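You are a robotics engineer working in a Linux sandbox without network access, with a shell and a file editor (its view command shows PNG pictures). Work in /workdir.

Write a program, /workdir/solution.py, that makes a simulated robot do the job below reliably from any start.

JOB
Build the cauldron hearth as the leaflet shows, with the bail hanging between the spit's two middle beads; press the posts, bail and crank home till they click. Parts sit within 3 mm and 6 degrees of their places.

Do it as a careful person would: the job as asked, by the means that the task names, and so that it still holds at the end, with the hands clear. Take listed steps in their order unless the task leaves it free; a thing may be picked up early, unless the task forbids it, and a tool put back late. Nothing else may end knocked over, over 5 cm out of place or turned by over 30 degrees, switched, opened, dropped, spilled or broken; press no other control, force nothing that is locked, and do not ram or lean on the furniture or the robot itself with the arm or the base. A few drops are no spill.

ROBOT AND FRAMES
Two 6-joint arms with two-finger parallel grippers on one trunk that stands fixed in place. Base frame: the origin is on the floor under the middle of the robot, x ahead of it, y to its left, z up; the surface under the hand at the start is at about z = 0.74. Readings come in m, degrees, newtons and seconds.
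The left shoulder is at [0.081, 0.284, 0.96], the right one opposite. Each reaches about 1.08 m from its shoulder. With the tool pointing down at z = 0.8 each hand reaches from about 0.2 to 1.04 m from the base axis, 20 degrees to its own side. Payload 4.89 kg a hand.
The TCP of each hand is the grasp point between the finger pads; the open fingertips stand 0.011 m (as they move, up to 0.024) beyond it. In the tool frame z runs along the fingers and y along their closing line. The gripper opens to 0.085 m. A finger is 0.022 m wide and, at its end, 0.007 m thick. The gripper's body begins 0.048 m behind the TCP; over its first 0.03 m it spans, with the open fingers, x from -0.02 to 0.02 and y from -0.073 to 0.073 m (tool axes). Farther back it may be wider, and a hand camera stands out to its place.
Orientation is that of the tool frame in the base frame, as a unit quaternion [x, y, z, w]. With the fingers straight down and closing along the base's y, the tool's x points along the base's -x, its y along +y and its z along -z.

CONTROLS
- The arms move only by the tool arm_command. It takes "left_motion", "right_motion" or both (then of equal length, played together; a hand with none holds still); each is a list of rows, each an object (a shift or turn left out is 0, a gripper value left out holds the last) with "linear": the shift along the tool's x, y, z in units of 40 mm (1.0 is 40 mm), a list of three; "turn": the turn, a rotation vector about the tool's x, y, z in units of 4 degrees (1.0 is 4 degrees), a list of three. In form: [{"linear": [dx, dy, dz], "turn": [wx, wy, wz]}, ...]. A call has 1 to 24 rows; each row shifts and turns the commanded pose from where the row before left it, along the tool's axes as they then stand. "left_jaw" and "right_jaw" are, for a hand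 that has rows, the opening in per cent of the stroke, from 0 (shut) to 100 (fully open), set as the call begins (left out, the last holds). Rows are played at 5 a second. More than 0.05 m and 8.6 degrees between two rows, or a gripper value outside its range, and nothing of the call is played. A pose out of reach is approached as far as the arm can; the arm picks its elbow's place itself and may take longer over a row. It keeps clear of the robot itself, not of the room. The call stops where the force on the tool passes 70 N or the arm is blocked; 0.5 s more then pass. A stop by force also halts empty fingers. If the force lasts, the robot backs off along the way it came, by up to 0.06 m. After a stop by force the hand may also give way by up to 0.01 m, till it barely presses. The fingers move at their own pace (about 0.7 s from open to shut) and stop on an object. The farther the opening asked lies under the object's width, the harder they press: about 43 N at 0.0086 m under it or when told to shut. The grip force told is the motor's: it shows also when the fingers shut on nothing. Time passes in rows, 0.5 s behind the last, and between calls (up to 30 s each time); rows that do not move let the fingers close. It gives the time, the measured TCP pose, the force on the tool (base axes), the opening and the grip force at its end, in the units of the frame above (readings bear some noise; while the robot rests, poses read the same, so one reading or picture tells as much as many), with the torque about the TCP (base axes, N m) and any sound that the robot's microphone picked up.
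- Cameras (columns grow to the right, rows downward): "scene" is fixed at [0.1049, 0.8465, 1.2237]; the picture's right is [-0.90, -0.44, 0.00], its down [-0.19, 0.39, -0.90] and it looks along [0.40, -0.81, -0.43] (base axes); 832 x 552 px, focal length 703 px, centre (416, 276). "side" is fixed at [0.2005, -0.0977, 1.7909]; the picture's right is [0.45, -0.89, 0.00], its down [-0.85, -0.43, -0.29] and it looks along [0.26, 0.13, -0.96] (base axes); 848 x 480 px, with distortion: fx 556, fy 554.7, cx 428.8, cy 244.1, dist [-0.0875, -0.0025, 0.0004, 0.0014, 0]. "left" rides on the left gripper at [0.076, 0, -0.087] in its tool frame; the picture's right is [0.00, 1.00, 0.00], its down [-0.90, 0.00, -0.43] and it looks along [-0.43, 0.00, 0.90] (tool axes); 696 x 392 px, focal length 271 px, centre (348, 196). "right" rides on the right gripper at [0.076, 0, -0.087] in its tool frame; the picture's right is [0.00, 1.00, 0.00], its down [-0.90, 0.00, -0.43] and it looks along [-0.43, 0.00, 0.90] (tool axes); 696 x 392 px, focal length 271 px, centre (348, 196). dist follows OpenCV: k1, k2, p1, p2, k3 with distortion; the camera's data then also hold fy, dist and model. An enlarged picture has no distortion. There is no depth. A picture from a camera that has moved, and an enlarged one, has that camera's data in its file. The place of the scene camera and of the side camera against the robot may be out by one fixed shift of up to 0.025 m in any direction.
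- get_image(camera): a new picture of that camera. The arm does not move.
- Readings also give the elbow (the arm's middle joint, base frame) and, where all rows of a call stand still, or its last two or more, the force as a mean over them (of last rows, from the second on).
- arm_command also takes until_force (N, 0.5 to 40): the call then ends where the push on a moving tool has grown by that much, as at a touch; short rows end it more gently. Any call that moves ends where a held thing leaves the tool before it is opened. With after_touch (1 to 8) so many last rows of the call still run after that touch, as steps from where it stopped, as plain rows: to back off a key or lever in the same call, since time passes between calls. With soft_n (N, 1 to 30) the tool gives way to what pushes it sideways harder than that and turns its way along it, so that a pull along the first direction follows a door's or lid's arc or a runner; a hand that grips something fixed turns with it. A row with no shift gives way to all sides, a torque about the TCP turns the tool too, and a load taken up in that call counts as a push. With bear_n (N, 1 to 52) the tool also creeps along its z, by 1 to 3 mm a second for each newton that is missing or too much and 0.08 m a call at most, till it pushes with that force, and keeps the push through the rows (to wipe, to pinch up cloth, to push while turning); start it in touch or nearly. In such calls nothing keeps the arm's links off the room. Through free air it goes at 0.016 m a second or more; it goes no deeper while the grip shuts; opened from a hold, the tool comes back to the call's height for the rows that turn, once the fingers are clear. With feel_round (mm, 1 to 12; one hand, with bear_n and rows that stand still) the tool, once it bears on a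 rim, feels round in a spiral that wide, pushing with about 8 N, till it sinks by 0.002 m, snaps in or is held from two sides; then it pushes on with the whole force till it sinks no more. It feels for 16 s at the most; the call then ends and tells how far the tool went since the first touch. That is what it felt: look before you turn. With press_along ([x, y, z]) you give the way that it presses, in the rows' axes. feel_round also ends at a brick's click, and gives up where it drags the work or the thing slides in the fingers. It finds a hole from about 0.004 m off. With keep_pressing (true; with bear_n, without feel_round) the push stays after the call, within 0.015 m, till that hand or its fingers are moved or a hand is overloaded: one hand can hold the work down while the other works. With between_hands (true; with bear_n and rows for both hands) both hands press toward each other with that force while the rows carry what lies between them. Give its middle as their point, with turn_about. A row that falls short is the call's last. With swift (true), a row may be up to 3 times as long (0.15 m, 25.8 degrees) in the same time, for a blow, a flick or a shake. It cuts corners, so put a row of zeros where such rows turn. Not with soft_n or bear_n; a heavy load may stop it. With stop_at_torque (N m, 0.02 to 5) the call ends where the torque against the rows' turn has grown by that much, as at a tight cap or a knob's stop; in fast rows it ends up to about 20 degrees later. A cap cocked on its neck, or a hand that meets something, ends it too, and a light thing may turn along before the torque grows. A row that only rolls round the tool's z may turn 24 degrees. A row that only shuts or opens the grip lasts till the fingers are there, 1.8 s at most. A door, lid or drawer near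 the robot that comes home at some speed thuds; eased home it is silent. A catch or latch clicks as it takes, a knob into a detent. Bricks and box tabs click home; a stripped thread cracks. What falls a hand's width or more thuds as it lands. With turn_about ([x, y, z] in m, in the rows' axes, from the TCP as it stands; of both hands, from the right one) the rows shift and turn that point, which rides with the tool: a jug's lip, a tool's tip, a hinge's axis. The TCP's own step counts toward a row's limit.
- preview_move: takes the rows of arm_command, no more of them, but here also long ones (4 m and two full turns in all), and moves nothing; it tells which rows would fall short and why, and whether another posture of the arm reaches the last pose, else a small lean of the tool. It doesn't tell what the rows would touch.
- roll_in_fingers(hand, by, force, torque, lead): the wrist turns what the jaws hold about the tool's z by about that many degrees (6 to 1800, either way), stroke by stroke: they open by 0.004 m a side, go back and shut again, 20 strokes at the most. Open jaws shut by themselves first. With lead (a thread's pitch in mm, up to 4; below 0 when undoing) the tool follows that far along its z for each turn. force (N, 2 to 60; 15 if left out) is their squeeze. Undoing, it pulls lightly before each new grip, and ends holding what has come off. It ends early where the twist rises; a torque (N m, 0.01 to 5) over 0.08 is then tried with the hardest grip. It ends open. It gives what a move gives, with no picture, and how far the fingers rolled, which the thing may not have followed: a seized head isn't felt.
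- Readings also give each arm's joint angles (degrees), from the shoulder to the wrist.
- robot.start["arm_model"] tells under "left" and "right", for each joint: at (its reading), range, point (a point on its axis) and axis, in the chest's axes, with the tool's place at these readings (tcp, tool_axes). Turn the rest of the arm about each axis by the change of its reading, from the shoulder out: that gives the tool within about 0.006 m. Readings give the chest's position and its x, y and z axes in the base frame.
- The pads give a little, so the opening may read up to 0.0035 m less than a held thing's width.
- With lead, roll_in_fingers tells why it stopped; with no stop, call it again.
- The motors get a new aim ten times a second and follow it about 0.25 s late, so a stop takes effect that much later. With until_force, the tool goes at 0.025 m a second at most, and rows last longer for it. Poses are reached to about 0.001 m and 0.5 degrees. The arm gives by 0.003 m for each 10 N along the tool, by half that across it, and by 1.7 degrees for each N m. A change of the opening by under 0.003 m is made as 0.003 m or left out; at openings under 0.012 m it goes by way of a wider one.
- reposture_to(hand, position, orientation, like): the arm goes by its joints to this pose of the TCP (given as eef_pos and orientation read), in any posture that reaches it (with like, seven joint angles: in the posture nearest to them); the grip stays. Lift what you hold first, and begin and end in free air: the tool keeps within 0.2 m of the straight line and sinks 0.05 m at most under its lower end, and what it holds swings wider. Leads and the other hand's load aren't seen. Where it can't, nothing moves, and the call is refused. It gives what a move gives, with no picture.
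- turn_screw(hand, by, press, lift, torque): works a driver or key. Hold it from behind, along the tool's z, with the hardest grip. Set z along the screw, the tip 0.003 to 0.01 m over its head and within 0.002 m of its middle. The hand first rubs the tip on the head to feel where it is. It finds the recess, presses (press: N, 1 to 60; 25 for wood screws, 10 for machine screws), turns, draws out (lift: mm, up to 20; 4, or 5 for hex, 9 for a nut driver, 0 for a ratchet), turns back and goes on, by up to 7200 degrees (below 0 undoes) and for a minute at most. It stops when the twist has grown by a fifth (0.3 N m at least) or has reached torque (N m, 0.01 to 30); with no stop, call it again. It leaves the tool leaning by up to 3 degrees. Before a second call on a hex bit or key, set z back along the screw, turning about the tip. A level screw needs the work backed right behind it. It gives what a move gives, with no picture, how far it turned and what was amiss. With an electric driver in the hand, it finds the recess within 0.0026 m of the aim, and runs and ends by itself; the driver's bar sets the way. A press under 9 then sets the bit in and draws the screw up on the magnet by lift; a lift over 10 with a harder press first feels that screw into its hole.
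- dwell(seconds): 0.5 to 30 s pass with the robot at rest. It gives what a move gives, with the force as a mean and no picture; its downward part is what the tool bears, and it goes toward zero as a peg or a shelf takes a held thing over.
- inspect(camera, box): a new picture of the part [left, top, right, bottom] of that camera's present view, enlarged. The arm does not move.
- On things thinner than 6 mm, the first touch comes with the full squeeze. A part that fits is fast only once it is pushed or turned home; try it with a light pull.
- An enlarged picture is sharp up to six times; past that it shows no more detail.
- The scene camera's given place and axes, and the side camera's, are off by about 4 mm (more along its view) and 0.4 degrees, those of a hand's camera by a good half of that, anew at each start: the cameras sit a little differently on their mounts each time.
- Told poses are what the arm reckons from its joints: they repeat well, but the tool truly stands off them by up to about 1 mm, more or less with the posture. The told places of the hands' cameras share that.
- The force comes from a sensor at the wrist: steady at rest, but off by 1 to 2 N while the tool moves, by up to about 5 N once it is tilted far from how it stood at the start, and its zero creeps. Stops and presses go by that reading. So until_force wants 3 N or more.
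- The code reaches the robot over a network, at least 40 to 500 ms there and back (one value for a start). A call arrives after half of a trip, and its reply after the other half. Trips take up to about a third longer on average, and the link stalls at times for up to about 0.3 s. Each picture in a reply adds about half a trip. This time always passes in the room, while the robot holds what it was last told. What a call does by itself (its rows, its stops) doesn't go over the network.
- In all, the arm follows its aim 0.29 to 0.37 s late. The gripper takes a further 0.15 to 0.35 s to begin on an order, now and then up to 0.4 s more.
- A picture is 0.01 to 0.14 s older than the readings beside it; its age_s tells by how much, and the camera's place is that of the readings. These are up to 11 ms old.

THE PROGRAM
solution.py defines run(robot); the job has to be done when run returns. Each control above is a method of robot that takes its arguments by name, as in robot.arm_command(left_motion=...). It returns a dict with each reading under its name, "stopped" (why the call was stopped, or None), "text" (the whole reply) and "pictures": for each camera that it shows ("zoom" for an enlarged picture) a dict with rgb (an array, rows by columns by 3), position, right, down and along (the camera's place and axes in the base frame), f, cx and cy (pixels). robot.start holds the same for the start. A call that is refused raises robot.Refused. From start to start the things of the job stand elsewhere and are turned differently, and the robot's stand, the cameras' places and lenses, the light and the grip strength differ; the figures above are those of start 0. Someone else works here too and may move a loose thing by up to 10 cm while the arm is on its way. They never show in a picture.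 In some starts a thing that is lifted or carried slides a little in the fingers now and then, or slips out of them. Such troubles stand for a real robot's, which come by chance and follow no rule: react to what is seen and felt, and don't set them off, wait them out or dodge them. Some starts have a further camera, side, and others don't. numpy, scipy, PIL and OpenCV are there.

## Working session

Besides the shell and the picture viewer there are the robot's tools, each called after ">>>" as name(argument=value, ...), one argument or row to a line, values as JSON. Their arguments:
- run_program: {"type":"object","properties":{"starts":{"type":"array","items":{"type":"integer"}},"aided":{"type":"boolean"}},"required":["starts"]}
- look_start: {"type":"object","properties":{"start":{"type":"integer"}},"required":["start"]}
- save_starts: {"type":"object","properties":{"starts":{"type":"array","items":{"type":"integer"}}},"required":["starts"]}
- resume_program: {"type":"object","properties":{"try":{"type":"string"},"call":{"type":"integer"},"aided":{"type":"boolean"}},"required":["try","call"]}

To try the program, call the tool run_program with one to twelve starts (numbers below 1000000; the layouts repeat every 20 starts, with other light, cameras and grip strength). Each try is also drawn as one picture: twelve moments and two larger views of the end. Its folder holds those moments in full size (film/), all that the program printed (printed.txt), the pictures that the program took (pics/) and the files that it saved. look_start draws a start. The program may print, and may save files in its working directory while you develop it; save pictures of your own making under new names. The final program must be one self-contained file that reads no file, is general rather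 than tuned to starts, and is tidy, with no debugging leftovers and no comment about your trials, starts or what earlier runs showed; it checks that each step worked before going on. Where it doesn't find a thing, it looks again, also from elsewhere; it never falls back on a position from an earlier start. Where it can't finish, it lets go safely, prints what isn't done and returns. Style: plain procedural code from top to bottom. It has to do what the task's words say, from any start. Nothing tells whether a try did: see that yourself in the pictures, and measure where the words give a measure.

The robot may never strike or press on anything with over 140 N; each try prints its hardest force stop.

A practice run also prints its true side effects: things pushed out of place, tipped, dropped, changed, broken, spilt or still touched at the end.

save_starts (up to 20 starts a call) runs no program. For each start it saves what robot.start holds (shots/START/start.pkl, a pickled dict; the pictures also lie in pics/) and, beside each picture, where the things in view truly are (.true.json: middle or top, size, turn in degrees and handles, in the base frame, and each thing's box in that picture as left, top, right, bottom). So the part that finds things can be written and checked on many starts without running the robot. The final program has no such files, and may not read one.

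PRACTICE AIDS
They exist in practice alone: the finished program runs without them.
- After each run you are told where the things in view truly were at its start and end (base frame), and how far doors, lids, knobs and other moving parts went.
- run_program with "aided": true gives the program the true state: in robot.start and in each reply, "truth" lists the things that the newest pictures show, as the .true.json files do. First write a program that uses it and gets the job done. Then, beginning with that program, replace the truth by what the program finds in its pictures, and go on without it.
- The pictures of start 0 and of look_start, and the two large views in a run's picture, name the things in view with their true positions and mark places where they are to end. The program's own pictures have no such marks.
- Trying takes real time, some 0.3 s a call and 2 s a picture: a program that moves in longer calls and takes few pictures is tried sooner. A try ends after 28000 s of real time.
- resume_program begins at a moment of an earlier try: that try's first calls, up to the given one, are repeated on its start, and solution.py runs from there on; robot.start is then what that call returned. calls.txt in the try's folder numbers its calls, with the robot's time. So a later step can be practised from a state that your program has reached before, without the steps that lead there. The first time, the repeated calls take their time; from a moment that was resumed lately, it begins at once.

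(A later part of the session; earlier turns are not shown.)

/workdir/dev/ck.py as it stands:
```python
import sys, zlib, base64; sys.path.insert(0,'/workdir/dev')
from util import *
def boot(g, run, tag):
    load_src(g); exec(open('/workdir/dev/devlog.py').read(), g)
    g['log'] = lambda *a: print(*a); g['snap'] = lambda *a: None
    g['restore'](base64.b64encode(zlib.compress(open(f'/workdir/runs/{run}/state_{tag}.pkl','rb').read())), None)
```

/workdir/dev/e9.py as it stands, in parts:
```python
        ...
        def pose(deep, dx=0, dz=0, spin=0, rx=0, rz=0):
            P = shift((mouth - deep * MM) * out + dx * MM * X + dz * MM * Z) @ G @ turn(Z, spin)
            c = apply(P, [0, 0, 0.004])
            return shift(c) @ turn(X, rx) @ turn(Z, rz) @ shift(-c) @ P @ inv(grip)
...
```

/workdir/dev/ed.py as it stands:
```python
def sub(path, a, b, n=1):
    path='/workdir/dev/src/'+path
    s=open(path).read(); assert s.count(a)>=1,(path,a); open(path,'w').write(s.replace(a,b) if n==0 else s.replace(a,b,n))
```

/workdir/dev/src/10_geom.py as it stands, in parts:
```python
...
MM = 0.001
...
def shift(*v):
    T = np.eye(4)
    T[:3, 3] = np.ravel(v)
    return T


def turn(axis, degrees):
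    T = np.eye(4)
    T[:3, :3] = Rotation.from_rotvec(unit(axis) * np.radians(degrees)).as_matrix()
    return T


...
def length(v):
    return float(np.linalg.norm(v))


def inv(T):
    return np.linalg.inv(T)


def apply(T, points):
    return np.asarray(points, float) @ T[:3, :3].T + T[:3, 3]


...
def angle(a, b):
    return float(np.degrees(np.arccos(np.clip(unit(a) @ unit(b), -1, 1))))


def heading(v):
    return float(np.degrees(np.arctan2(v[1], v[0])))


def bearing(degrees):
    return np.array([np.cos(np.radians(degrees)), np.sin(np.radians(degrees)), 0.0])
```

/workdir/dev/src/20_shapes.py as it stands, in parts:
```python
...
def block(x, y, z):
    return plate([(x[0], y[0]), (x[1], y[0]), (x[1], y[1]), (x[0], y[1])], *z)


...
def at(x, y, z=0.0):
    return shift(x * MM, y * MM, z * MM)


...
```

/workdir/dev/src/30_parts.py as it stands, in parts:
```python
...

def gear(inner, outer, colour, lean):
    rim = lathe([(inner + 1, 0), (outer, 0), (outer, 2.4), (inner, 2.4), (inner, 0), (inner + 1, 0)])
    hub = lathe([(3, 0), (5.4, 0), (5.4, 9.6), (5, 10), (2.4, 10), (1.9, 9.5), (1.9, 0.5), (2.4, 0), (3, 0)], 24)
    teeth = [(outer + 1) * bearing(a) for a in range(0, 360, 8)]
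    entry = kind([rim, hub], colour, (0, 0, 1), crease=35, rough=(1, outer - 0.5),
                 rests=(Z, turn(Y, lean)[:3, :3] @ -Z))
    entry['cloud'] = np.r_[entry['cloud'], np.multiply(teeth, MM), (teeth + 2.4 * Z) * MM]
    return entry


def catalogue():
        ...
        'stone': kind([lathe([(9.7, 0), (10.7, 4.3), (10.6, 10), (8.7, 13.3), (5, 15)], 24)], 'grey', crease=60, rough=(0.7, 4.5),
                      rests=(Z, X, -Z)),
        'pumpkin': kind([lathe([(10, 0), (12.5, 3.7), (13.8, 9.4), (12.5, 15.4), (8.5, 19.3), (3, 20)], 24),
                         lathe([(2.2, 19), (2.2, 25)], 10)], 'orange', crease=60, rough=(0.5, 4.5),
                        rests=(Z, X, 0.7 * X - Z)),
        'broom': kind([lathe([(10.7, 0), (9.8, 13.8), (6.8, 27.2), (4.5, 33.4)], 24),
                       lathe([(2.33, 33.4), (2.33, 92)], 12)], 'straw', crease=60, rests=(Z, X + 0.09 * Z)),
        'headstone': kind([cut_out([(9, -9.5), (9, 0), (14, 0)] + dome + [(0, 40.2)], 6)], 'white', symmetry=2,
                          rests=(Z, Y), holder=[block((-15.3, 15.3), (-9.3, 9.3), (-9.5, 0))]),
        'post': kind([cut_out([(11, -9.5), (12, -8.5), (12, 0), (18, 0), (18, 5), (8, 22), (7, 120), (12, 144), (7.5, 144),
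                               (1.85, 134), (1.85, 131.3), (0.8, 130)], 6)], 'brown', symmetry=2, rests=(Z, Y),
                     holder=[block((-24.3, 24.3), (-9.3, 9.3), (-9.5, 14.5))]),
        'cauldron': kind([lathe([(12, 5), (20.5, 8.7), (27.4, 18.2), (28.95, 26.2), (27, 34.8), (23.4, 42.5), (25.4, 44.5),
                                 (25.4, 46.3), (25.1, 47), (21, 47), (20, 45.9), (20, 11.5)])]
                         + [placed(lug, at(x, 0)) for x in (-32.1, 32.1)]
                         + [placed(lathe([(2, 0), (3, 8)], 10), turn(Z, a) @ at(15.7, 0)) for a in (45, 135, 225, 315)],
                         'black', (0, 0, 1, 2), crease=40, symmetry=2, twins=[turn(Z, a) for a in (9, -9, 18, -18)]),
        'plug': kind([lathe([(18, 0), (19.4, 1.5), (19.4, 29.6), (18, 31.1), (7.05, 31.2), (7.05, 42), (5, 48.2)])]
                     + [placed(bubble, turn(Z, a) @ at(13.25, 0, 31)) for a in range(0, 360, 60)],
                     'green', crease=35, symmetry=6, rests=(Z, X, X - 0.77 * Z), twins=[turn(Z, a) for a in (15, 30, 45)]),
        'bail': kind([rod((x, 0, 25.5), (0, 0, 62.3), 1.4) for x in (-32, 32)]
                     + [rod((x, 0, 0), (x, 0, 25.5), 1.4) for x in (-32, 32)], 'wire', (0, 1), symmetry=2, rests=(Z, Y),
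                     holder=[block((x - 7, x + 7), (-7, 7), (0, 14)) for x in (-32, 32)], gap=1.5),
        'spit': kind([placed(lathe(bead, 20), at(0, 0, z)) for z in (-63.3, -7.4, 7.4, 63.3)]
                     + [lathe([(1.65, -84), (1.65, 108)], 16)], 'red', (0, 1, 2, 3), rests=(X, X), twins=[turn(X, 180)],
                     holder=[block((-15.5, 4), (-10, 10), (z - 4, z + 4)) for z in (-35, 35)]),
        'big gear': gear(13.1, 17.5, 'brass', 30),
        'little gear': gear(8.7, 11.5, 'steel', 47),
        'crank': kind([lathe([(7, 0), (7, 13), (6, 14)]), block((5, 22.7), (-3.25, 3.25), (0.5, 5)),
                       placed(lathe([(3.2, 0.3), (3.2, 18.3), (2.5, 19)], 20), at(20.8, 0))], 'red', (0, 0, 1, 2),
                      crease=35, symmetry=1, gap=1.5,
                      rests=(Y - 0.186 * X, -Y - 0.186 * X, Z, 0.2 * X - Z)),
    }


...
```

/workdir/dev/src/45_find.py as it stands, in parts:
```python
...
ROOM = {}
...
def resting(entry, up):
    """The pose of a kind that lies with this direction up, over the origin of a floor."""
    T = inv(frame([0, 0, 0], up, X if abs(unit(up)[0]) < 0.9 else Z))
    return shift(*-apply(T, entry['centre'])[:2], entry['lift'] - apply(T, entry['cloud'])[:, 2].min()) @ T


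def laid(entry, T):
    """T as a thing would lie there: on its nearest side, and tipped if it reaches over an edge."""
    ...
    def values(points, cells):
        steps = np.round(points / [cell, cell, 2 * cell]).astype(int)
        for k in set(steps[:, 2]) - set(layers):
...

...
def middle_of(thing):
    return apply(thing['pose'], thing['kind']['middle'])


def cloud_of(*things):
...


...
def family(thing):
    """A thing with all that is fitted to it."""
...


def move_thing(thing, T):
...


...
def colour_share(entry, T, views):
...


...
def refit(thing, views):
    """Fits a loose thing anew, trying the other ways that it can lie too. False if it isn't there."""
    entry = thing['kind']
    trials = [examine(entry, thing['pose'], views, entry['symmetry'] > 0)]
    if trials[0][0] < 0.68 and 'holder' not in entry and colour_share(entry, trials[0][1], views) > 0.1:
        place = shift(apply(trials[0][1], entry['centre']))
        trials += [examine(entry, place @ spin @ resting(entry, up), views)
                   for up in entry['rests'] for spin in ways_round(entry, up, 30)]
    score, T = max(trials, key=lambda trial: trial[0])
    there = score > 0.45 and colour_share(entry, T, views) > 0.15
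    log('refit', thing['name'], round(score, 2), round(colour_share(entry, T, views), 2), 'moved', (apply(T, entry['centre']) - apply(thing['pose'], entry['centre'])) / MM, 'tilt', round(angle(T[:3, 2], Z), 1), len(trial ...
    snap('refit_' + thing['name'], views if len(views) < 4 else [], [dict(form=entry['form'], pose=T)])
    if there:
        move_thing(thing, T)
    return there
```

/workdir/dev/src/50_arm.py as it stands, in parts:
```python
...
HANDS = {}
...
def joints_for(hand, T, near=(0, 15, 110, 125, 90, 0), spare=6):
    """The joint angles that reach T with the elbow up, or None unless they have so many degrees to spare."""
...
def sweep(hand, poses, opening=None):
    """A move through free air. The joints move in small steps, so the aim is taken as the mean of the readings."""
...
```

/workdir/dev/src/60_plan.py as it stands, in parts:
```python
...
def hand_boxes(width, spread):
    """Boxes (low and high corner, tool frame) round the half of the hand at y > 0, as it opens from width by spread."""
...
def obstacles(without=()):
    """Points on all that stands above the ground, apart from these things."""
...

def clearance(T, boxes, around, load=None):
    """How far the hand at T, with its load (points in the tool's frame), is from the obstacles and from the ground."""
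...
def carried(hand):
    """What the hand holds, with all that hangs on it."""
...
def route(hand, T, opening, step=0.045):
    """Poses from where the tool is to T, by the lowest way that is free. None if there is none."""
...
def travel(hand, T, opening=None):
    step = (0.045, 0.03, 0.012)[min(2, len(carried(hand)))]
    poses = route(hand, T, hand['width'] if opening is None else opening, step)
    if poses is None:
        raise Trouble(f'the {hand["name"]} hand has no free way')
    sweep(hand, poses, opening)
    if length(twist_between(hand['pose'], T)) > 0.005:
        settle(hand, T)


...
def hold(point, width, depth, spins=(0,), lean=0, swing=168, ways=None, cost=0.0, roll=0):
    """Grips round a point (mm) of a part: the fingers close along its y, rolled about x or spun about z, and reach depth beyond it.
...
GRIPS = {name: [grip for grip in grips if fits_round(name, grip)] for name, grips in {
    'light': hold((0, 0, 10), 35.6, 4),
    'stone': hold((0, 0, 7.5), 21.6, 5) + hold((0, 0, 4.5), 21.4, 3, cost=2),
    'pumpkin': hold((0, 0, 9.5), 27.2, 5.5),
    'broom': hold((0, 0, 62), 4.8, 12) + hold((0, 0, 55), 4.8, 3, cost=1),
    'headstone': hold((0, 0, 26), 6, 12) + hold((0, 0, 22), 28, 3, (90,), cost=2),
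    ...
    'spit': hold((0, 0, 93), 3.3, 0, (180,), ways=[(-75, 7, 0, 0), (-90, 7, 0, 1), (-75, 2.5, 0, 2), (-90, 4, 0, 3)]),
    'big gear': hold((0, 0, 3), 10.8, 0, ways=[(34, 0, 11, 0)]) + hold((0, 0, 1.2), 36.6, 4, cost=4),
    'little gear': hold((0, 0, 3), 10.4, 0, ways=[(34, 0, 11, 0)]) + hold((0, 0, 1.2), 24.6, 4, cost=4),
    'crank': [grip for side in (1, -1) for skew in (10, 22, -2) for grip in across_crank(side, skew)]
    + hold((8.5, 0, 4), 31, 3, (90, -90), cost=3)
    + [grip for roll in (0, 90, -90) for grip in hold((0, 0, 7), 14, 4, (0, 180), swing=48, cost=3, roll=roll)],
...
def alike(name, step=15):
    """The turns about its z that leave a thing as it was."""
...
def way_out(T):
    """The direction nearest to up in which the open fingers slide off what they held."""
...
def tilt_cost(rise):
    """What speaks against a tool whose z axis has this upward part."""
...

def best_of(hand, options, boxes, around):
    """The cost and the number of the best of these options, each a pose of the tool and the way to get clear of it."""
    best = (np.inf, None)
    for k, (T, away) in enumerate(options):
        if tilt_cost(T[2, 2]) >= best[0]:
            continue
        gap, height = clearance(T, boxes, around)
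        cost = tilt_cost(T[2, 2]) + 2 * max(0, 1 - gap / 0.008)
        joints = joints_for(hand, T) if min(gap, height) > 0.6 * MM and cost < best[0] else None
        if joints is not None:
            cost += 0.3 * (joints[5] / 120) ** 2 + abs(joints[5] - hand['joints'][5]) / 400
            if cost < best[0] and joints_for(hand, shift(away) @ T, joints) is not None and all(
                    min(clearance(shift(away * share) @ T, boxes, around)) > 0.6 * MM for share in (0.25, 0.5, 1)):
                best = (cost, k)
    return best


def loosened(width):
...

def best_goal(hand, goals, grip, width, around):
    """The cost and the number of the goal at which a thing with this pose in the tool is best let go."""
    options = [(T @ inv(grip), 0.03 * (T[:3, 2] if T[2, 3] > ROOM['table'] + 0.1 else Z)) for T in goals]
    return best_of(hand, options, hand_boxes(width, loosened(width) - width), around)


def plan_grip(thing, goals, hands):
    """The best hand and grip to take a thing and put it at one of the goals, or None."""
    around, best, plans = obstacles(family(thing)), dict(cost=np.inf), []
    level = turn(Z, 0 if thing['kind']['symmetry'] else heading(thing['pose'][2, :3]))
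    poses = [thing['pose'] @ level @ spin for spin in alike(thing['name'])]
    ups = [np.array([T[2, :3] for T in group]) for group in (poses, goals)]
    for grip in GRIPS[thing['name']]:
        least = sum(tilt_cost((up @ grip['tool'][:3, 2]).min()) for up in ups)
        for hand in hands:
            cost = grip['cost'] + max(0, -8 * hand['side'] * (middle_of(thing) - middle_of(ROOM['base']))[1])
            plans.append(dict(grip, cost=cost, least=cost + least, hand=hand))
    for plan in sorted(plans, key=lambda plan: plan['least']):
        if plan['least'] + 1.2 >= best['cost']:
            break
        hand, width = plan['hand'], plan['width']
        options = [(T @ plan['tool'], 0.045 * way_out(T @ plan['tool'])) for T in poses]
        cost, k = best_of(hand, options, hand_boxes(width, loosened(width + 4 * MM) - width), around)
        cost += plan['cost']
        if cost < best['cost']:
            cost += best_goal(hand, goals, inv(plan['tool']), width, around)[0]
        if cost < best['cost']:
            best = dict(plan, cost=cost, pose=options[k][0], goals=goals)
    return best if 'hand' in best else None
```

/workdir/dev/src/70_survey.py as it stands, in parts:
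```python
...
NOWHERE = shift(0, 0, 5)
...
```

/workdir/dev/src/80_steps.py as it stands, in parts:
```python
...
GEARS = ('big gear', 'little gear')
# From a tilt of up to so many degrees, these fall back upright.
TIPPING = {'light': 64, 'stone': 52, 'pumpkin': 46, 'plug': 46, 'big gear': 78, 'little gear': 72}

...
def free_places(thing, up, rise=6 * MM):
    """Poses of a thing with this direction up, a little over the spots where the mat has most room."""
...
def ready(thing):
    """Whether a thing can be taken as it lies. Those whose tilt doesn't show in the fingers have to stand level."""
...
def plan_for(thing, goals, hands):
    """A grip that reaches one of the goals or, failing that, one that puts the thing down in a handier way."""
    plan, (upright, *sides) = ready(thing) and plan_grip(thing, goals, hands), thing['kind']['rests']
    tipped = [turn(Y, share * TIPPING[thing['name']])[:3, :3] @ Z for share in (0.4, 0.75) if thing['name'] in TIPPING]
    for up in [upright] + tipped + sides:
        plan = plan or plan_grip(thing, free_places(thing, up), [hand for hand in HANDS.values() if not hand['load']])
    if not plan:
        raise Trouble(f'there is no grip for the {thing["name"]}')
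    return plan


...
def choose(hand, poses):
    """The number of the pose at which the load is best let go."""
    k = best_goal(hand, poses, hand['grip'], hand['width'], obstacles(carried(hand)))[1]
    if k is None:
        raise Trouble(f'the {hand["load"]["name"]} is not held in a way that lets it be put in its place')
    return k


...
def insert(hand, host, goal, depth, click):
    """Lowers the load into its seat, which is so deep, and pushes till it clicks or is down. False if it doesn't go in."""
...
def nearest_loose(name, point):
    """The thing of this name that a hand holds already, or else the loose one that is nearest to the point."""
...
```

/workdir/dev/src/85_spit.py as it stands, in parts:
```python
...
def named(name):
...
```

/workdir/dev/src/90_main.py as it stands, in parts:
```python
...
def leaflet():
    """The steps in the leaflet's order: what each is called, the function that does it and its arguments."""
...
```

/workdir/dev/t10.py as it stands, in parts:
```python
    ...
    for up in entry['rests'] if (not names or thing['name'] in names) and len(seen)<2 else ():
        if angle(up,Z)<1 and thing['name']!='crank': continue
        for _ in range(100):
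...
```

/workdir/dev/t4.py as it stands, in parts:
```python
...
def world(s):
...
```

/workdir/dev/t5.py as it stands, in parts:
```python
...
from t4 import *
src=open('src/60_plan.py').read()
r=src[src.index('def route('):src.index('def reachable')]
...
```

View /tmp/a.png

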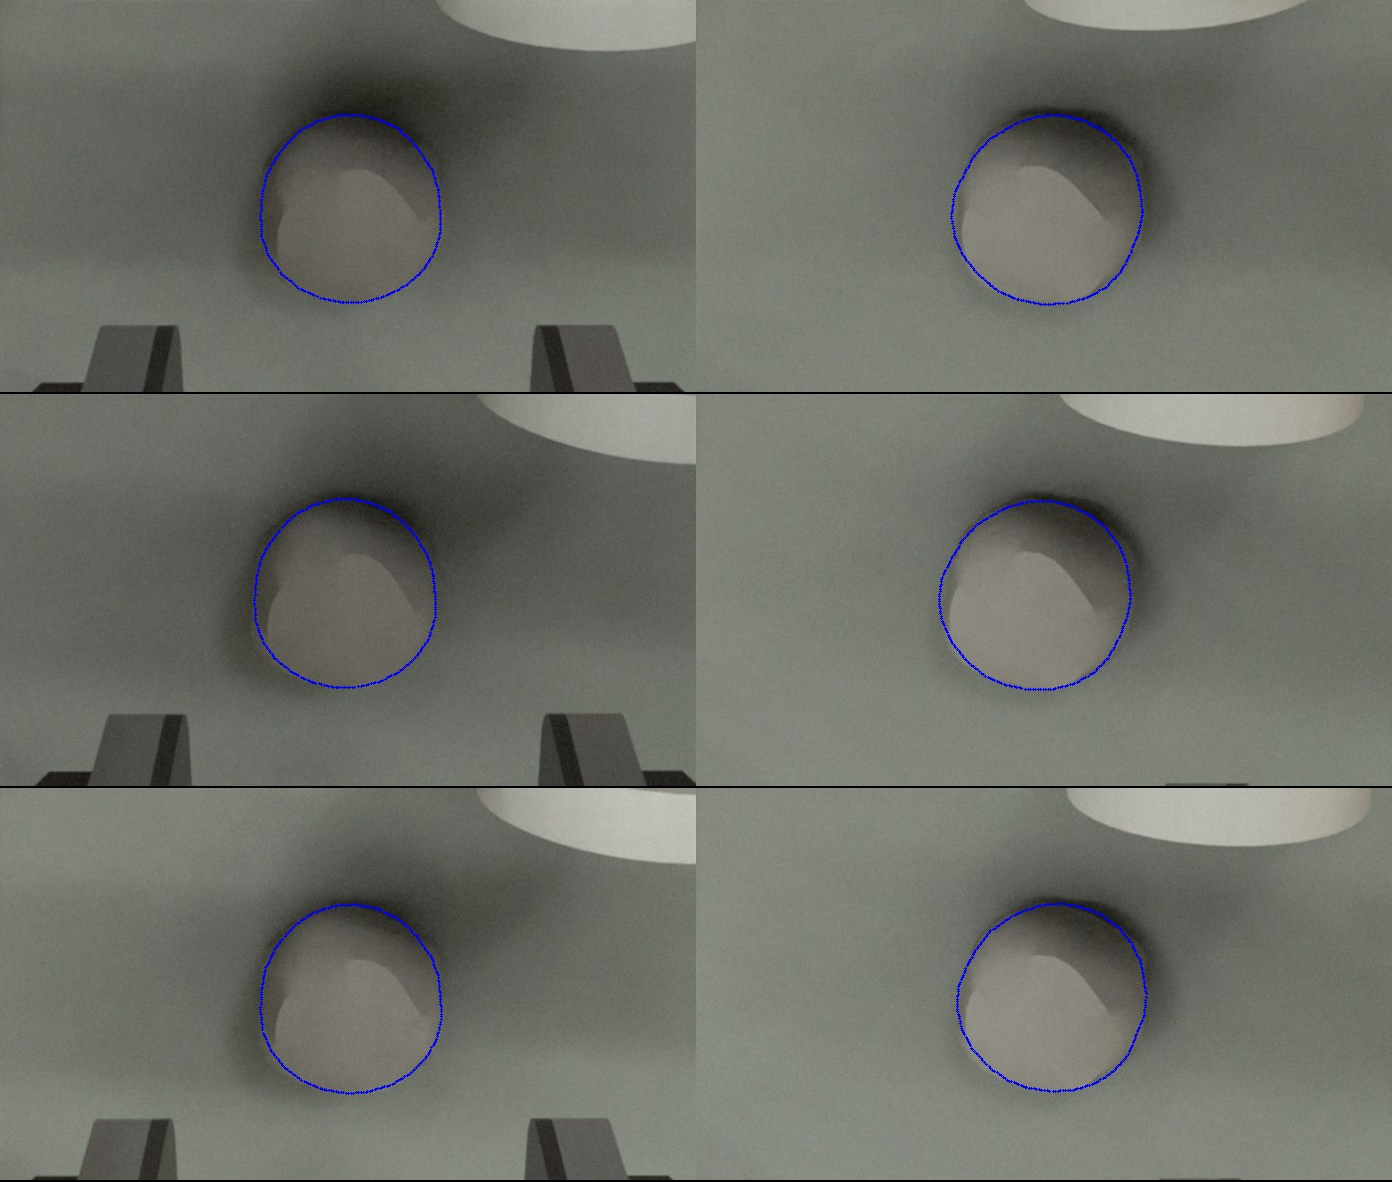

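```bash
cd /workdir/dev; cp -r src old/src_025; export OMP_NUM_THREADS=1 OPENBLAS_NUM_THREADS=1; cat util.py | head -30
cat > t11.py <<'E'
from t4 import *
# why no direct grip: stage-wise counts
def why(thing, goals, hands):
    around=obstacles(family(thing)); level = turn(Z, 0 if thing['kind']['symmetry'] else heading(thing['pose'][2, :3]))
    poses=[thing['pose']@level@s for s in alike(thing['name'])]
    import collections; C=collections.Counter()
    def st(hand,T,boxes,away):
        if tilt_cost(T[2,2])==np.inf: return 0
        gap,h=clearance(T,boxes,around)
        if h<0.6*MM: return 1
        if gap<0.6*MM: return 2
        if joints_for(hand,T) is None: return 3
        if joints_for(hand,shift(away)@T) is None: return 4
        if not all(min(clearance(shift(away*s)@T,boxes,around))>0.6*MM for s in (.25,.5,1)): return 5
        return 6
    N='tilt floor gap reach reach2 wayout ok'.split()
    for g in GRIPS[thing['name']]:
        w=g['width']
        for hand in hands:
            a=max(st(hand,T@g['tool'],hand_boxes(w,loosened(w+4*MM)-w),0.045*way_out(T@g['tool'])) for T in poses)
            if a==0: continue
            b=max(st(hand,T@g['tool'],hand_boxes(w,loosened(w)-w),0.03*Z) for T in goals)
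            if b: C[(hand['name'][0],round(w/MM),N[a],N[b])]+=1
    return dict(sorted(C.items()))
if __name__=='__main__':
  world(0); base=ROOM['base']
  for step in leaflet()[:14]:
    name,host,goal=step[2:5]; thing=nearest_loose(name,(host['pose']@goal)[:3,3]); goals=[host['pose']@goal@sp for sp in alike(name)]
    thing['kind']=thing['kind'].get('bare',thing['kind'])
    if name in sys.argv[1:]:
        P=free_places(thing,Y)
        for G in P[:5:2]:
            thing['pose']=laid(thing['kind'],G); t0=time.time(); p=plan_grip(thing,goals,list(HANDS.values())); t1=time.time()-t0
            print(name,G[:2,3].round(2),round(heading(G[:3,2])),p and round(p['cost'],1),round(t1,1),why(thing,goals,list(HANDS.values())))
    move_thing(thing,goals[0]); thing['on']=host
E
python3 t11.py headstone post bail
```

```text
import pickle, glob, os, sys, json
import numpy as np, cv2
np.set_printoptions(precision=4,suppress=True,linewidth=170)
def load_src(g, upto='99'):
    for f in sorted(glob.glob('/workdir/dev/src/*.py')):
        if os.path.basename(f)[:2] <= upto:
            exec(compile(open(f).read(), f, 'exec'), g)
def pk(run,n): return pickle.load(open(f'/workdir/runs/{run}/{n}.pkl','rb'))
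def rectify(view, T, xr, yr, px=0.2, grid=5, gamma=0.8):
    """picture of plane z=0 of T; x to the right, y up; ranges in mm"""
    xs=np.arange(xr[0],xr[1],px); ys=np.arange(yr[1],yr[0],-px)
    P=np.stack(list(np.meshgrid(xs,ys))+[np.zeros((len(ys),len(xs)))],-1)*1e-3
    M=np.linalg.inv(view['pose'])@T
    C=P@M[:3,:3].T+M[:3,3]
    uv=(C[...,:2]/C[...,2:]*view['f']+view['centre']).astype(np.float32)
    im=cv2.remap(view['rgb'],uv[...,0],uv[...,1],cv2.INTER_CUBIC)[...,::-1]
    im=(255*(im/255.)**gamma).astype(np.uint8)
    ov=im.copy()
    for x in np.arange(np.ceil(xr[0]/grid)*grid,xr[1],grid):
        u=int(round((x-xr[0])/px)); cv2.line(ov,(u,0),(u,im.shape[0]),(255,0,0),1)
    for y in np.arange(np.ceil(yr[0]/grid)*grid,yr[1],grid):
        v=int(round((yr[1]-y)/px)); cv2.line(ov,(0,v),(im.shape[1],v),(255,0,0),1)
    im=cv2.addWeighted(im,0.75,ov,0.25,0)
    for x in np.arange(np.ceil(xr[0]/grid/2)*grid*2,xr[1],2*grid):
        cv2.putText(im,f'{x:g}',(int((x-xr[0])/px)+1,im.shape[0]-3),0,0.4,(255,0,0),1)
    for y in np.arange(np.ceil(yr[0]/grid/2)*grid*2,yr[1],2*grid):
        cv2.putText(im,f'{y:g}',(1,int((yr[1]-y)/px)-2),0,0.4,(255,0,0),1)
    return im
def tile(ims,cols,path='/tmp/a.png'):
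    rows=[]
headstone [0.43 0.31] 60 10.5 0.1 {('l', 28, 'floor', 'floor'): 9, ('l', 28, 'floor', 'gap'): 5, ('l', 28, 'floor', 'ok'): 47, ('l', 28, 'ok', 'floor'): 1, ('l', 28, 'ok', 'gap'): 1, ('l', 28, 'ok', 'ok'): 3, ('r', 28, 'floor', 'floor'): 9, ('r', 28, 'floor', 'gap'): 5, ('r', 28, 'floor', 'ok'): 47, ('r', 28, 'reach', 'floor'): 1, ('r', 28, 'reach', 'gap'): 1, ('r', 28, 'reach', 'ok'): 3}
headstone [0.44 0.31] 90 10.5 0.1 {('l', 28, 'floor', 'floor'): 9, ('l', 28, 'floor', 'gap'): 5, ('l', 28, 'floor', 'ok'): 47, ('l', 28, 'ok', 'floor'): 1, ('l', 28, 'ok', 'gap'): 1, ('l', 28, 'ok', 'ok'): 3, ('r', 28, 'floor', 'floor'): 9, ('r', 28, 'floor', 'gap'): 5, ('r', 28, 'floor', 'ok'): 47, ('r', 28, 'reach', 'floor'): 1, ('r', 28, 'reach', 'gap'): 1, ('r', 28, 'reach', 'ok'): 3}
headstone [0.44 0.31] 120 12.4 0.1 {('l', 28, 'floor', 'floor'): 9, ('l', 28, 'floor', 'gap'): 5, ('l', 28, 'floor', 'ok'): 47, ('l', 28, 'ok', 'floor'): 1, ('l', 28, 'ok', 'gap'): 1, ('l', 28, 'ok', 'ok'): 2, ('l', 28, 'reach', 'ok'): 1, ('r', 28, 'floor', 'floor'): 9, ('r', 28, 'floor', 'gap'): 5, ('r', 28, 'floor', 'ok'): 47, ('r', 28, 'reach', 'floor'): 1, ('r', 28, 'reach', 'gap'): 1, ('r', 28, 'reach', 'ok'): 3}
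post [0.37 0.23] 60 10.7 0.1 {('l', 15, 'floor', 'ok'): 53, ('l', 15, 'ok', 'ok'): 5, ('r', 15, 'floor', 'ok'): 41, ('r', 15, 'floor', 'reach2'): 12, ('r', 15, 'reach', 'ok'): 3, ('r', 15, 'reach', 'reach'): 1, ('r', 15, 'reach', 'reach2'): 1}
post [0.4  0.22] 90 10.7 0.1 {('l', 15, 'floor', 'ok'): 53, ('l', 15, 'ok', 'ok'): 5, ('r', 15, 'floor', 'ok'): 41, ('r', 15, 'floor', 'reach2'): 12, ('r', 15, 'reach', 'ok'): 3, ('r', 15, 'reach', 'reach'): 1, ('r', 15, 'reach', 'reach2'): 1}
post [0.43 0.23] 120 None 0.1 {('l', 15, 'floor', 'ok'): 53, ('l', 15, 'reach', 'ok'): 5, ('r', 15, 'floor', 'ok'): 41, ('r', 15, 'floor', 'reach2'): 12, ('r', 15, 'reach', 'ok'): 3, ('r', 15, 'reach', 'reach'): 1, ('r', 15, 'reach', 'reach2'): 1}
post [0.37 0.23] 60 11.1 0.1 {('l', 15, 'floor', 'ok'): 53, ('l', 15, 'ok', 'ok'): 5, ('r', 15, 'floor', 'ok'): 53, ('r', 15, 'reach', 'ok'): 5}
post [0.4  0.22] 90 11.2 0.1 {('l', 15, 'floor', 'ok'): 53, ('l', 15, 'ok', 'ok'): 5, ('r', 15, 'floor', 'ok'): 53, ('r', 15, 'reach', 'ok'): 5}
post [0.43 0.23] 120 None 0.1 {('l', 15, 'floor', 'ok'): 53, ('l', 15, 'reach', 'ok'): 5, ('r', 15, 'floor', 'ok'): 53, ('r', 15, 'reach', 'ok'): 5}
bail [0.36 0.22] 60 11.4 0.1 {('l', 67, 'floor', 'ok'): 62, ('l', 67, 'ok', 'ok'): 4, ('r', 67, 'floor', 'ok'): 62, ('r', 67, 'ok', 'ok'): 1, ('r', 67, 'reach', 'ok'): 3}
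bail [0.38 0.21] 90 11.5 0.1 {('l', 67, 'floor', 'ok'): 62, ('l', 67, 'ok', 'ok'): 4, ('r', 67, 'floor', 'ok'): 62, ('r', 67, 'reach', 'ok'): 4}
bail [0.39 0.22] 120 None 0.1 {('l', 67, 'floor', 'ok'): 62, ('l', 67, 'reach', 'ok'): 4, ('r', 67, 'floor', 'ok'): 62, ('r', 67, 'reach', 'ok'): 4}
```

```bash
cd /workdir/dev; export OMP_NUM_THREADS=1 OPENBLAS_NUM_THREADS=1; grep -n "CHECKPOINT" ../runs/025_start16/log.txt | head -6 | tr '\n' ' '; grep -n CHECKPOINT ../runs/025_start14/log.txt | head -7| tr '\n' ' '; echo
cat > /tmp/q.py <<'E'
import sys; sys.path.insert(0,'/workdir/dev')
from ck import *
run,tag,k=sys.argv[1],sys.argv[2],int(sys.argv[3])
boot(globals(),run,tag)
step=leaflet()[k]; name,host,goal=step[2:5]; thing=nearest_loose(name,(host['pose']@goal)[:3,3]); goals=[host['pose']@goal@sp for sp in alike(name)]
p=plan_for(thing,goals,list(HANDS.values())); print(p['cost'],p['goals'] is goals, thing['pose'][:3,3], angle(thing['pose'][:3,2],Z))
around=obstacles([thing]); w=p['width']; hand=p['hand']
for off in ((0,0,0),(0.5,0,0),(-0.5,0,0),(0,0,0.5),(0,0,-0.5)):
    g=at(*off)@inv(p['tool']); print(off,best_goal(hand,p['goals'],g,w,around))
for G in p['goals']:
    T=G@p['tool']; c=clearance(T,hand_boxes(w,loosened(w)-w),around)
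    if min(c)>0: print(np.round(np.array(c)/MM,1),joints_for(hand,T))
E
python3 /tmp/q.py 025_start16 s3 3; python3 /tmp/q.py 025_start14 s5 5
```

```text
1:[103s c51] CHECKPOINT survey 11:[180s c77] CHECKPOINT s1 23:[232s c105] CHECKPOINT s2 33:[283s c134] CHECKPOINT s3 67:[453s c210] CHECKPOINT s4 77:[508s c241] CHECKPOINT s5 1:[99s c56] CHECKPOINT survey 11:[167s c79] CHECKPOINT s1 23:[218s c109] CHECKPOINT s2 33:[253s c135] CHECKPOINT s3 43:[295s c162] CHECKPOINT s4 53:[335s c186] CHECKPOINT s5 87:[501s c268] CHECKPOINT s6 
2.2935415056580473 True [0.243 0.364 0.747] 0.11113437792707666
(0, 0, 0) (np.float64(0.7184669762903699), 23)
(0.5, 0, 0) (np.float64(0.7184727922678984), 23)
(-0.5, 0, 0) (np.float64(0.7184611501009609), 23)
(0, 0, 0.5) (np.float64(0.7184694673451344), 23)
(0, 0, -0.5) (inf, None)
[4.4 0.9] [ 14.855  21.321 119.808 117.85   84.016  13.707]
[1.9 0.9] [ 10.223  18.599 151.353 190.055  76.649 147.672]
[2.2 0.9] [ 14.82   20.096 151.156 194.508  83.952 166.136]
[3.3 0.9] [ 28.643  22.102 120.911 125.936 107.137 -43.694]
[4.3 0.9] [ 26.325  22.719 118.609 120.99  103.054 -31.249]
[7.  0.9] [ 23.683  23.011 117.302 117.77   98.514 -19.535]
[8.  0.9] [ 20.822  22.89  117.069 116.219  93.722  -8.31 ]
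[8.  0.9] [ 17.846  22.318 117.922 116.262  88.843   2.687]
2.6335229198987484 True [0.263 0.416 0.74 ] 0.015432857158123864
(0, 0, 0) (np.float64(0.8404713663834671), 19)
(0.5, 0, 0) (np.float64(0.8402893951899323), 19)
(-0.5, 0, 0) (np.float64(0.8406536941774014), 19)
(0, 0, 0.5) (np.float64(0.840552320745204), 19)
(0, 0, -0.5) (inf, None)
[2.7 0.9] [ 40.585  38.895  90.057 108.937 103.627 147.042]
[4.5 0.9] [ 24.575  29.348 117.086 150.192  66.316 -80.573]
[4.7 0.9] [ 25.401  29.041 120.825 160.235  68.296 -63.545]
[8.  0.9] [ 27.081  29.277 123.451 168.991  72.183 -46.297]
[6.4 0.9] [ 29.488  29.704 124.924 175.36   77.763 -29.214]
[4.4 0.9] [ 32.439  30.207 125.186 178.728  84.56  -12.392]
[1.9 0.9] [ 35.611  30.693 124.287 178.828  91.894   4.246]
```

```bash
cd /workdir/dev; export OMP_NUM_THREADS=1 OPENBLAS_NUM_THREADS=1
cat > /tmp/e.py <<'E'
import sys; sys.path.insert(0,'/workdir/dev')
from ed import sub
sub('45_find.py',"""    there = score > 0.45 and colour_share(entry, T, views) > 0.15
""","""    share = colour_share(entry, T, views)
    there = share > 0.15 and score + 0.4 * min(share, 0.5) > 0.52
""")
sub('60_plan.py','''def best_of(hand, options, boxes, around):
    """The cost and the number of the best of these options, each a pose of the tool and the way to get clear of it."""
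    best = (np.inf, None)
''','''def best_of(hand, options, boxes, around, spare=6):
    """The cost and the number of the best of these options, each a pose of the tool and the way to get clear of it.

    spare: the degrees that the joints have to have left; the room that the hand needs grows with it.
    """
    best, least = (np.inf, None), MM * np.array([0.1 * spare, 0.4 * spare - 1.8])
''')
sub('60_plan.py','''        gap, height = clearance(T, boxes, around)
        cost = tilt_cost(T[2, 2]) + 2 * max(0, 1 - gap / 0.008)
        joints = joints_for(hand, T) if min(gap, height) > 0.6 * MM and cost < best[0] else None
''','''        room = clearance(T, boxes, around)
        cost = tilt_cost(T[2, 2]) + 2 * max(0, 1 - room[0] / 0.008)
        joints = joints_for(hand, T, spare=spare) if (room > least).all() and cost < best[0] else None
''')
sub('60_plan.py','''joints_for(hand, shift(away) @ T, joints) is not None and all(
                    min(clearance(shift(away * share) @ T, boxes, around)) > 0.6 * MM for share in (0.25, 0.5, 1)):''',
'''joints_for(hand, shift(away) @ T, joints, spare) is not None and all(
                    (clearance(shift(away * share) @ T, boxes, around) > least).all() for share in (0.25, 0.5, 1)):''')
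sub('60_plan.py','def best_goal(hand, goals, grip, width, around):','def best_goal(hand, goals, grip, width, around, spare=6):')
sub('60_plan.py','hand_boxes(width, loosened(width) - width), around)\n','hand_boxes(width, loosened(width) - width), around, spare)\n')
sub('80_steps.py',"hand['width'], obstacles(carried(hand)))[1]\n    if k is None:","hand['width'], obstacles(carried(hand)), 3)[1]\n    if k is None:")
sub('60_plan.py',"hold((0, 0, 1.2), 36.6, 4, cost=4),","hold((0, 0, 1.2), 36.6, 4, cost=4) + hold((0, 0, 7), 10.8, 3.5, swing=12),")
sub('60_plan.py',"hold((0, 0, 1.2), 24.6, 4, cost=4),","hold((0, 0, 1.2), 24.6, 4, cost=4) + hold((0, 0, 7), 10.4, 3.5, swing=12),")
sub('30_parts.py',"rests=(Z, Y), holder=[block((-15.3","rests=(Z, Z, Y), holder=[block((-15.3")
sub('30_parts.py',"symmetry=2, rests=(Z, Y),\n                     holder=[block((-24.3","symmetry=2, rests=(Z, Y, Z),\n                     holder=[block((-24.3")
sub('80_steps.py','''    plan, (upright, *sides) = ready(thing) and plan_grip(thing, goals, hands), thing['kind']['rests']
    tipped = [turn(Y, share * TIPPING[thing['name']])[:3, :3] @ Z for share in (0.4, 0.75) if thing['name'] in TIPPING]
    for up in [upright] + tipped + sides:
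        plan = plan or plan_grip(thing, free_places(thing, up), [hand for hand in HANDS.values() if not hand['load']])
    if not plan:
''','''    plan, pose, entry = ready(thing) and plan_grip(thing, goals, hands), thing['pose'], thing['kind'].get('bare', thing['kind'])
    free = [hand for hand in HANDS.values() if not hand['load']]
    ups = [entry['rests'][0], *(turn(Y, a)[:3, :3] @ Z for a in TIPPING.get(thing['name'], ())), *entry['rests'][1:]]

    def handy(place):
        move_thing(thing, laid(entry, place))
        direct = ready(thing) and plan_grip(thing, goals, hands, np.inf)
        move_thing(thing, pose)
        return direct

    for up in () if plan else ups:
        places = free_places(thing, up)
        if not plan and plan_grip(thing, places, free, np.inf):
            places = [place for place in places if handy(place)]
            plan = places and plan_grip(thing, places, free)
    for up in sorted(ups, key=lambda up: abs(angle(up, Z) - angle(pose[2, :3], Z)) < 20):
        plan = plan or plan_grip(thing, free_places(thing, up), free)
    if not plan:
''')
sub('80_steps.py','''# From a tilt of up to so many degrees, these fall back upright.
TIPPING = {'light': 64, 'stone': 52, 'pumpkin': 46, 'plug': 46, 'big gear': 78, 'little gear': 72}''',
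'''# Tilts in degrees from which these fall back upright.
TIPPING = {'light': (24, 44), 'stone': (20, 38), 'pumpkin': (18, 34), 'plug': (18, 34), 'big gear': (30, 56), 'little gear': (30, 52)}''')
sub('60_plan.py','''def plan_grip(thing, goals, hands):
    """The best hand and grip to take a thing and put it at one of the goals, or None."""''','''def plan_grip(thing, goals, hands, leeway=1.2):
    """The best hand and grip, within this leeway in cost, to take a thing and put it at one of the goals. Or None."""''')
sub('60_plan.py',"if plan['least'] + 1.2 >= best['cost']:","if plan['least'] == np.inf or 'hand' in best and plan['least'] + leeway >= best['cost']:")
E
python3 /tmp/e.py
cat > /tmp/q.py <<'E'
import sys; sys.path.insert(0,'/workdir/dev')
from ck import *
boot(globals(),'025_start16','s15')
thing,host=named('big gear'),named('spit'); goals=[host['pose']@at(0,0,76)@turn(Z,a) for a in range(0,360,15)]
print(apply(inv(ROOM['leaflet']['pose']),middle_of(thing)), apply(inv(ROOM['base']['pose']),middle_of(thing)))
t0=time.time()
try:
    p=plan_for(thing,goals,[HANDS['right']]); print(p['cost'],p['goals'] is goals,p['pose'],time.time()-t0)
except Trouble as e: print(e,time.time()-t0)
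E
python3 /tmp/q.py
```

```text
[-0.035 -0.044  0.001] [ 0.095 -0.042 -0.011]
1.3153428020991944 False [[-0.954 -0.222 -0.202  0.531]
 [-0.217  0.975 -0.046  0.099]
 [ 0.207 -0.    -0.978  0.774]
 [ 0.     0.     0.     1.   ]] 9.895118951797485
```

```bash
cd /workdir/dev; export OMP_NUM_THREADS=1 OPENBLAS_NUM_THREADS=1; sed -i "s/if angle(up,Z)<1 and thing\['name'\]!='crank': continue/if angle(up,Z)<1 and thing['name'] not in ('crank','post','headstone'): continue/" t10.py; (timeout 560 python3 t10.py 0 > /tmp/o1.txt 2>&1 &) ; timeout 560 python3 t10.py 3 > /tmp/o2.txt 2>&1; sleep 5; cat /tmp/o1.txt /tmp/o2.txt
```

```text
0 light 90 [0.52 0.29] l9/w36/54>36 2s
0 light 135 [0.54 0.23] NOGRIP 16s
0 stone 90 [0.54 0.06] r7/w22/55>36[0] l0/w22/0>0 8s
0 stone 180 [0.34 0.14] l7/w22/36>54[90] l6/w22/45>48[0] l0/w22/0>0 7s
0 stone 90 [0.35 0.17] l6/w22/44>48[0] l0/w22/0>0 6s
0 stone 180 [0.39 0.03] r7/w22/36>54[90] r8/w22/36>40[20] r0/w22/0>0 13s
0 headstone 0 [0.41 0.27] l1/w6/0>0 0s
0 headstone 90 [0.41 0.22] r7/w28/6>6[90] r11/w28/54>36 3s
0 broom 85 [0.45 0.31] l3/w5/0>11[85] l7/w5/59>36 12s
0 pumpkin 90 [0.49 0.17] l8/w27/28>13[145] l4/w27/31>18[90] l6/w27/24>50[34] l1/w27/0>0 20s
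0 pumpkin 145 [0.33 0.17] r5/w27/29>18[90] l6/w27/43>60[0] l1/w27/0>0 9s
0 pumpkin 90 [0.34 0.32] l9/w27/44>60[0] l1/w27/0>0 8s
0 pumpkin 145 [0.36 0.22] l4/w27/17>30[90] l7/w27/35>54[18] l1/w27/0>0 9s
0 post 90 [0.31 0.28] l11/w15/42>48 0s
0 post 0 [0.42 0.23] l0/w6/0>0 0s
0 post 90 [ 0.44 -0.21] r12/w15/42>48 0s
0 post 0 [ 0.51 -0.16] r0/w6/0>0 0s
0 plug 90 [ 0.44 -0.21] l11/w39/33>60[0] l2/w14/0>0 9s
0 plug 128 [ 0.47 -0.24] r8/w39/43>50[34] r2/w14/0>0 4s
0 bail 90 [ 0.36 -0.01] r13/w67/36>54 0s
0 spit 90 [0.39 0.21] l4/w3/0>0 0s
0 big gear 150 [ 0.46 -0.2 ] r6/w37/14>18[150] r6/w37/11>18[150] r6/w37/11>18[150] r6/w37/11>18[150] LOOP 2s
0 little gear 133 [ 0.54 -0.18] r14/w25/42>44[52] r5/w10/34>56 5s
0 crank 90 [ 0.47 -0.22] r3/w31/1>35 0s
0 crank 90 [ 0.46 -0.19] r3/w31/1>35 0s
0 crank 0 [ 0.47 -0.18] r7/w31/54>48 0s
3 light 90 [0.63 0.11] l10/w36/42>48 3s
3 light 135 [0.44 0.12] l8/w36/50>60[24] l1/w36/0>0 6s
3 stone 90 [0.52 0.08] l6/w22/45>48[0] l0/w22/0>0 5s
3 stone 180 [0.56 0.  ] l7/w21/36>54[90] l8/w22/31>60[0] l0/w22/0>0 8s
3 stone 90 [ 0.45 -0.06] r11/w22/45>48[0] r0/w22/0>0 10s
3 stone 180 [ 0.49 -0.08] l9/w21/36>54[90] l6/w22/55>36[0] r0/w22/0>0 9s
3 headstone 0 [ 0.63 -0.03] l2/w6/24>24 0s
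3 headstone 90 [0.62 0.08] l12/w28/30>30[90] l11/w28/54>36 3s
3 broom 85 [0.48 0.02] l8/w5/35>60 1s
3 pumpkin 90 [0.58 0.08] l6/w27/55>48[0] l0/w27/0>0 5s
3 pumpkin 145 [0.59 0.13] l9/w27/43>62[34] l0/w27/0>0 5s
3 pumpkin 90 [0.59 0.1 ] l6/w27/54>48[0] l1/w27/0>0 7s
3 pumpkin 145 [0.62 0.11] l10/w27/42>62[34] l1/w27/0>0 8s
3 post 90 [0.68 0.05] l12/w15/42>48 0s
3 post 0 [ 0.5  -0.17] r0/w6/0>0 0s
3 post 90 [ 0.46 -0.42] r12/w15/42>48 0s
3 post 0 [ 0.52 -0.34] r0/w6/0>0 0s
3 plug 90 [ 0.5  -0.39] r10/w39/33>60[0] l2/w14/0>0 7s
3 plug 128 [ 0.51 -0.07] l13/w39/56>54[18] l2/w14/0>0 4s
3 bail 90 [ 0.57 -0.48] r13/w67/36>54 0s
3 spit 90 [ 0.49 -0.2 ] l6/w3/0>0 0s
3 big gear 150 [ 0.48 -0.37] r6/w37/11>18[150] r6/w37/12>18[150] l6/w37/12>18[150] l6/w37/12>18[150] LOOP 2s
3 little gear 133 [ 0.58 -0.35] r9/w25/27>56[52] r5/w10/34>56 4s
3 crank 90 [ 0.51 -0.38] r3/w31/1>35 0s
3 crank 90 [ 0.63 -0.43] r3/w31/3>35 0s
3 crank 0 [ 0.57 -0.33] r7/w31/54>48 0s
3 crank 169 [ 0.65 -0.37] r7/w31/15>16[169] r5/w31/16>16[169] r6/w31/16>16[169] r5/w31/14>16[169] LOOP 94s
```

```bash
cd /workdir/dev; export OMP_NUM_THREADS=1 OPENBLAS_NUM_THREADS=1
cat > /tmp/q.py <<'E'
import sys; sys.path.insert(0,'/workdir/dev')
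from t11 import *
world(3); H=list(HANDS.values())
def put(name,k,xy,yaw):
    t=named(name); t['pose']=laid(t['kind'],shift(*xy,0.75)@turn(Z,yaw)@resting(t['kind'],t['kind']['rests'][k])); return t
t=put('big gear',1,(0.48,-0.3),40); print(angle(t['pose'][:3,2],Z), t['pose'][2,3])
up=turn(Y,56)[:3,:3]@Z; P=free_places(t,up); print(why(t,P,H)); print(plan_grip(t,P,H) and 1)
t['pose']=NOWHERE
t=put('crank',3,(0.48,-0.3),40); print(angle(t['pose'][:3,2],Z), t['pose'][2,3])
for up in t['kind']['rests'][:3]:
    P=free_places(t,up); print(why(t,P,H)); print(plan_grip(t,P,H) and 1)
world(0); t=put('light',2,(0.54,0.23),0); print(why(t,free_places(t,Z),H), obstacles([t]).query(cloud_of(t))[0].min())
E
python3 /tmp/q.py
```

```text
179.27489716282682 0.7558839233548599
{}
None
168.69006752597977 0.7608114000810606
{('l', 31, 'floor', 'floor'): 101, ('l', 31, 'floor', 'gap'): 3, ('l', 31, 'floor', 'ok'): 74, ('l', 31, 'floor', 'reach'): 4, ('l', 31, 'gap', 'floor'): 8, ('l', 31, 'reach', 'floor'): 8, ('r', 31, 'floor', 'floor'): 101, ('r', 31, 'floor', 'gap'): 3, ('r', 31, 'floor', 'ok'): 78, ('r', 31, 'gap', 'floor'): 8, ('r', 31, 'ok', 'floor'): 8}
None
{('l', 31, 'floor', 'floor'): 91, ('l', 31, 'floor', 'gap'): 7, ('l', 31, 'floor', 'ok'): 80, ('l', 31, 'gap', 'floor'): 4, ('l', 31, 'ok', 'floor'): 8, ('l', 31, 'reach', 'floor'): 8, ('r', 31, 'floor', 'floor'): 91, ('r', 31, 'floor', 'gap'): 7, ('r', 31, 'floor', 'ok'): 80, ('r', 31, 'gap', 'floor'): 4, ('r', 31, 'ok', 'floor'): 16}
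None
{}
None
{} 0.009490317868969655
```

```bash
cd /workdir/dev; export OMP_NUM_THREADS=1 OPENBLAS_NUM_THREADS=1
cat > /tmp/e.py <<'E'
import sys; sys.path.insert(0,'/workdir/dev')
from ed import sub
sub('30_parts.py',"def gear(inner, outer, colour, lean):","def gear(inner, outer, colour, rests):")
sub('30_parts.py',"""rough=(1, outer - 0.5),
                 rests=(Z, turn(Y, lean)[:3, :3] @ -Z))""","""rough=(1, outer - 0.5), rests=rests)""")
sub('30_parts.py',"gear(13.1, 17.5, 'brass', 30)","gear(13.1, 17.5, 'brass', (Z, -Z))")
sub('30_parts.py',"gear(8.7, 11.5, 'steel', 47)","gear(8.7, 11.5, 'steel', (Z, -Z, X - Z))")
sub('30_parts.py',"symmetry=2, rests=(Z, Y),\n                     holder=[block((x - 7","symmetry=2, rests=(Z, Y, Z),\n                     holder=[block((x - 7")
sub('80_steps.py',"'big gear': (30, 56), 'little gear': (30, 52)}","\n           'big gear': (30, 56, 68), 'little gear': (30, 52, 63)}")
sub('80_steps.py',"'plug': (18, 34), \n","'plug': (18, 34),\n")
sub('60_plan.py',"hold((8.5, 0, 4), 31, 3, (90, -90), cost=3)","hold((8.5, 0, 2), 31, 3, (90, -90), cost=3)")
sub('60_plan.py','''    step = (0.045, 0.03, 0.012)[min(2, len(carried(hand)))]
    poses = route(hand, T, hand['width'] if opening is None else opening, step)
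    if poses is None:
''','''    """Moves to T by a free way, if need be after a step aside from under what stands over the hand."""
    step, width = (0.045, 0.03, 0.012)[min(2, len(carried(hand)))], hand['width'] if opening is None else opening
    poses = route(hand, T, width, step)
    spots = [shift(0.08 * bearing(a)) @ hand['pose'] for a in range(0, 360, 45)]
    for spot in [] if poses else sorted(spots, key=lambda spot: -length(spot[:3, 3] - middle_of(ROOM['base']))):
        aside = route(hand, spot, hand['width'], step)
        if aside:
            sweep(hand, aside)
            poses = route(hand, T, width, step)
            break
    if poses is None:
''')
E
python3 /tmp/e.py; (timeout 560 python3 t10.py 0 "big gear" "little gear" crank bail > /tmp/o1.txt 2>&1 &) ; timeout 560 python3 t10.py 3 "big gear" "little gear" crank bail > /tmp/o2.txt 2>&1; sleep 5; cat /tmp/o1.txt /tmp/o2.txt
```

```text
0 bail 90 [ 0.36 -0.26] r13/w67/36>54 0s
0 big gear 180 [ 0.37 -0.21] r6/w37/12>12[180] r6/w37/12>12[180] r6/w37/12>12[180] r6/w37/12>12[180] LOOP 9s
0 little gear 180 [ 0.42 -0.2 ] r7/w25/24>21[135] r9/w25/27>56[52] r5/w10/34>56 6s
0 little gear 135 [ 0.44 -0.12] r9/w25/27>56[52] r5/w10/34>56 4s
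0 crank 90 [ 0.49 -0.24] r3/w31/1>35 0s
0 crank 90 [ 0.39 -0.2 ] r3/w31/1>35 0s
0 crank 0 [ 0.55 -0.18] r11/w31/54>56 0s
3 bail 90 [ 0.49 -0.31] r5/w67/0>0[90] l11/w67/60>30 2s
3 big gear 180 [ 0.58 -0.4 ] r6/w37/12>12[180] r6/w37/12>12[180] r6/w37/12>12[180] r6/w37/12>12[180] LOOP 8s
3 little gear 180 [ 0.56 -0.36] r7/w25/24>21[135] r9/w25/27>56[52] r5/w10/34>56 7s
3 little gear 135 [ 0.51 -0.46] r11/w25/19>57[63] r5/w10/34>56 5s
3 crank 90 [ 0.54 -0.4 ] r3/w31/1>35 0s
3 crank 90 [ 0.61 -0.33] r6/w31/21>42 1s
3 crank 0 [ 0.48 -0.34] r6/w31/42>57 0s
3 crank 169 [ 0.64 -0.43] r11/w31/49>43[90] r3/w31/1>35 4s
```

```bash
cd /workdir/dev; export OMP_NUM_THREADS=1 OPENBLAS_NUM_THREADS=1
cat > /tmp/q.py <<'E'
import sys; sys.path.insert(0,'/workdir/dev')
from t11 import *
world(3); H=list(HANDS.values())
def put(name,k,xy,yaw):
    t=named(name); t['pose']=laid(t['kind'],shift(*xy,0.75)@turn(Z,yaw)@resting(t['kind'],t['kind']['rests'][k])); return t
t=put('big gear',1,(0.48,-0.3),40); print(angle(t['pose'][:3,2],Z), t['pose'][2,3])
up=turn(Y,68)[:3,:3]@Z; P=free_places(t,up); print(why(t,P,H)); print(plan_grip(t,P,H) and 1)
print(sorted({round(angle(g['tool'][:3,2],-Z)) for g in GRIPS['big gear'] if g['width']>0.03}))
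print(angle(laid(t['kind'],P[0])[:3,2],Z))
E
python3 /tmp/q.py
```

```text
180.0 0.7558298704365235
{('l', 37, 'floor', 'ok'): 11, ('r', 37, 'floor', 'ok'): 11}
None
[0, 12, 24, 36, 48, 60, 72, 84, 96, 108, 120, 132, 144, 156, 168]
0.0
```

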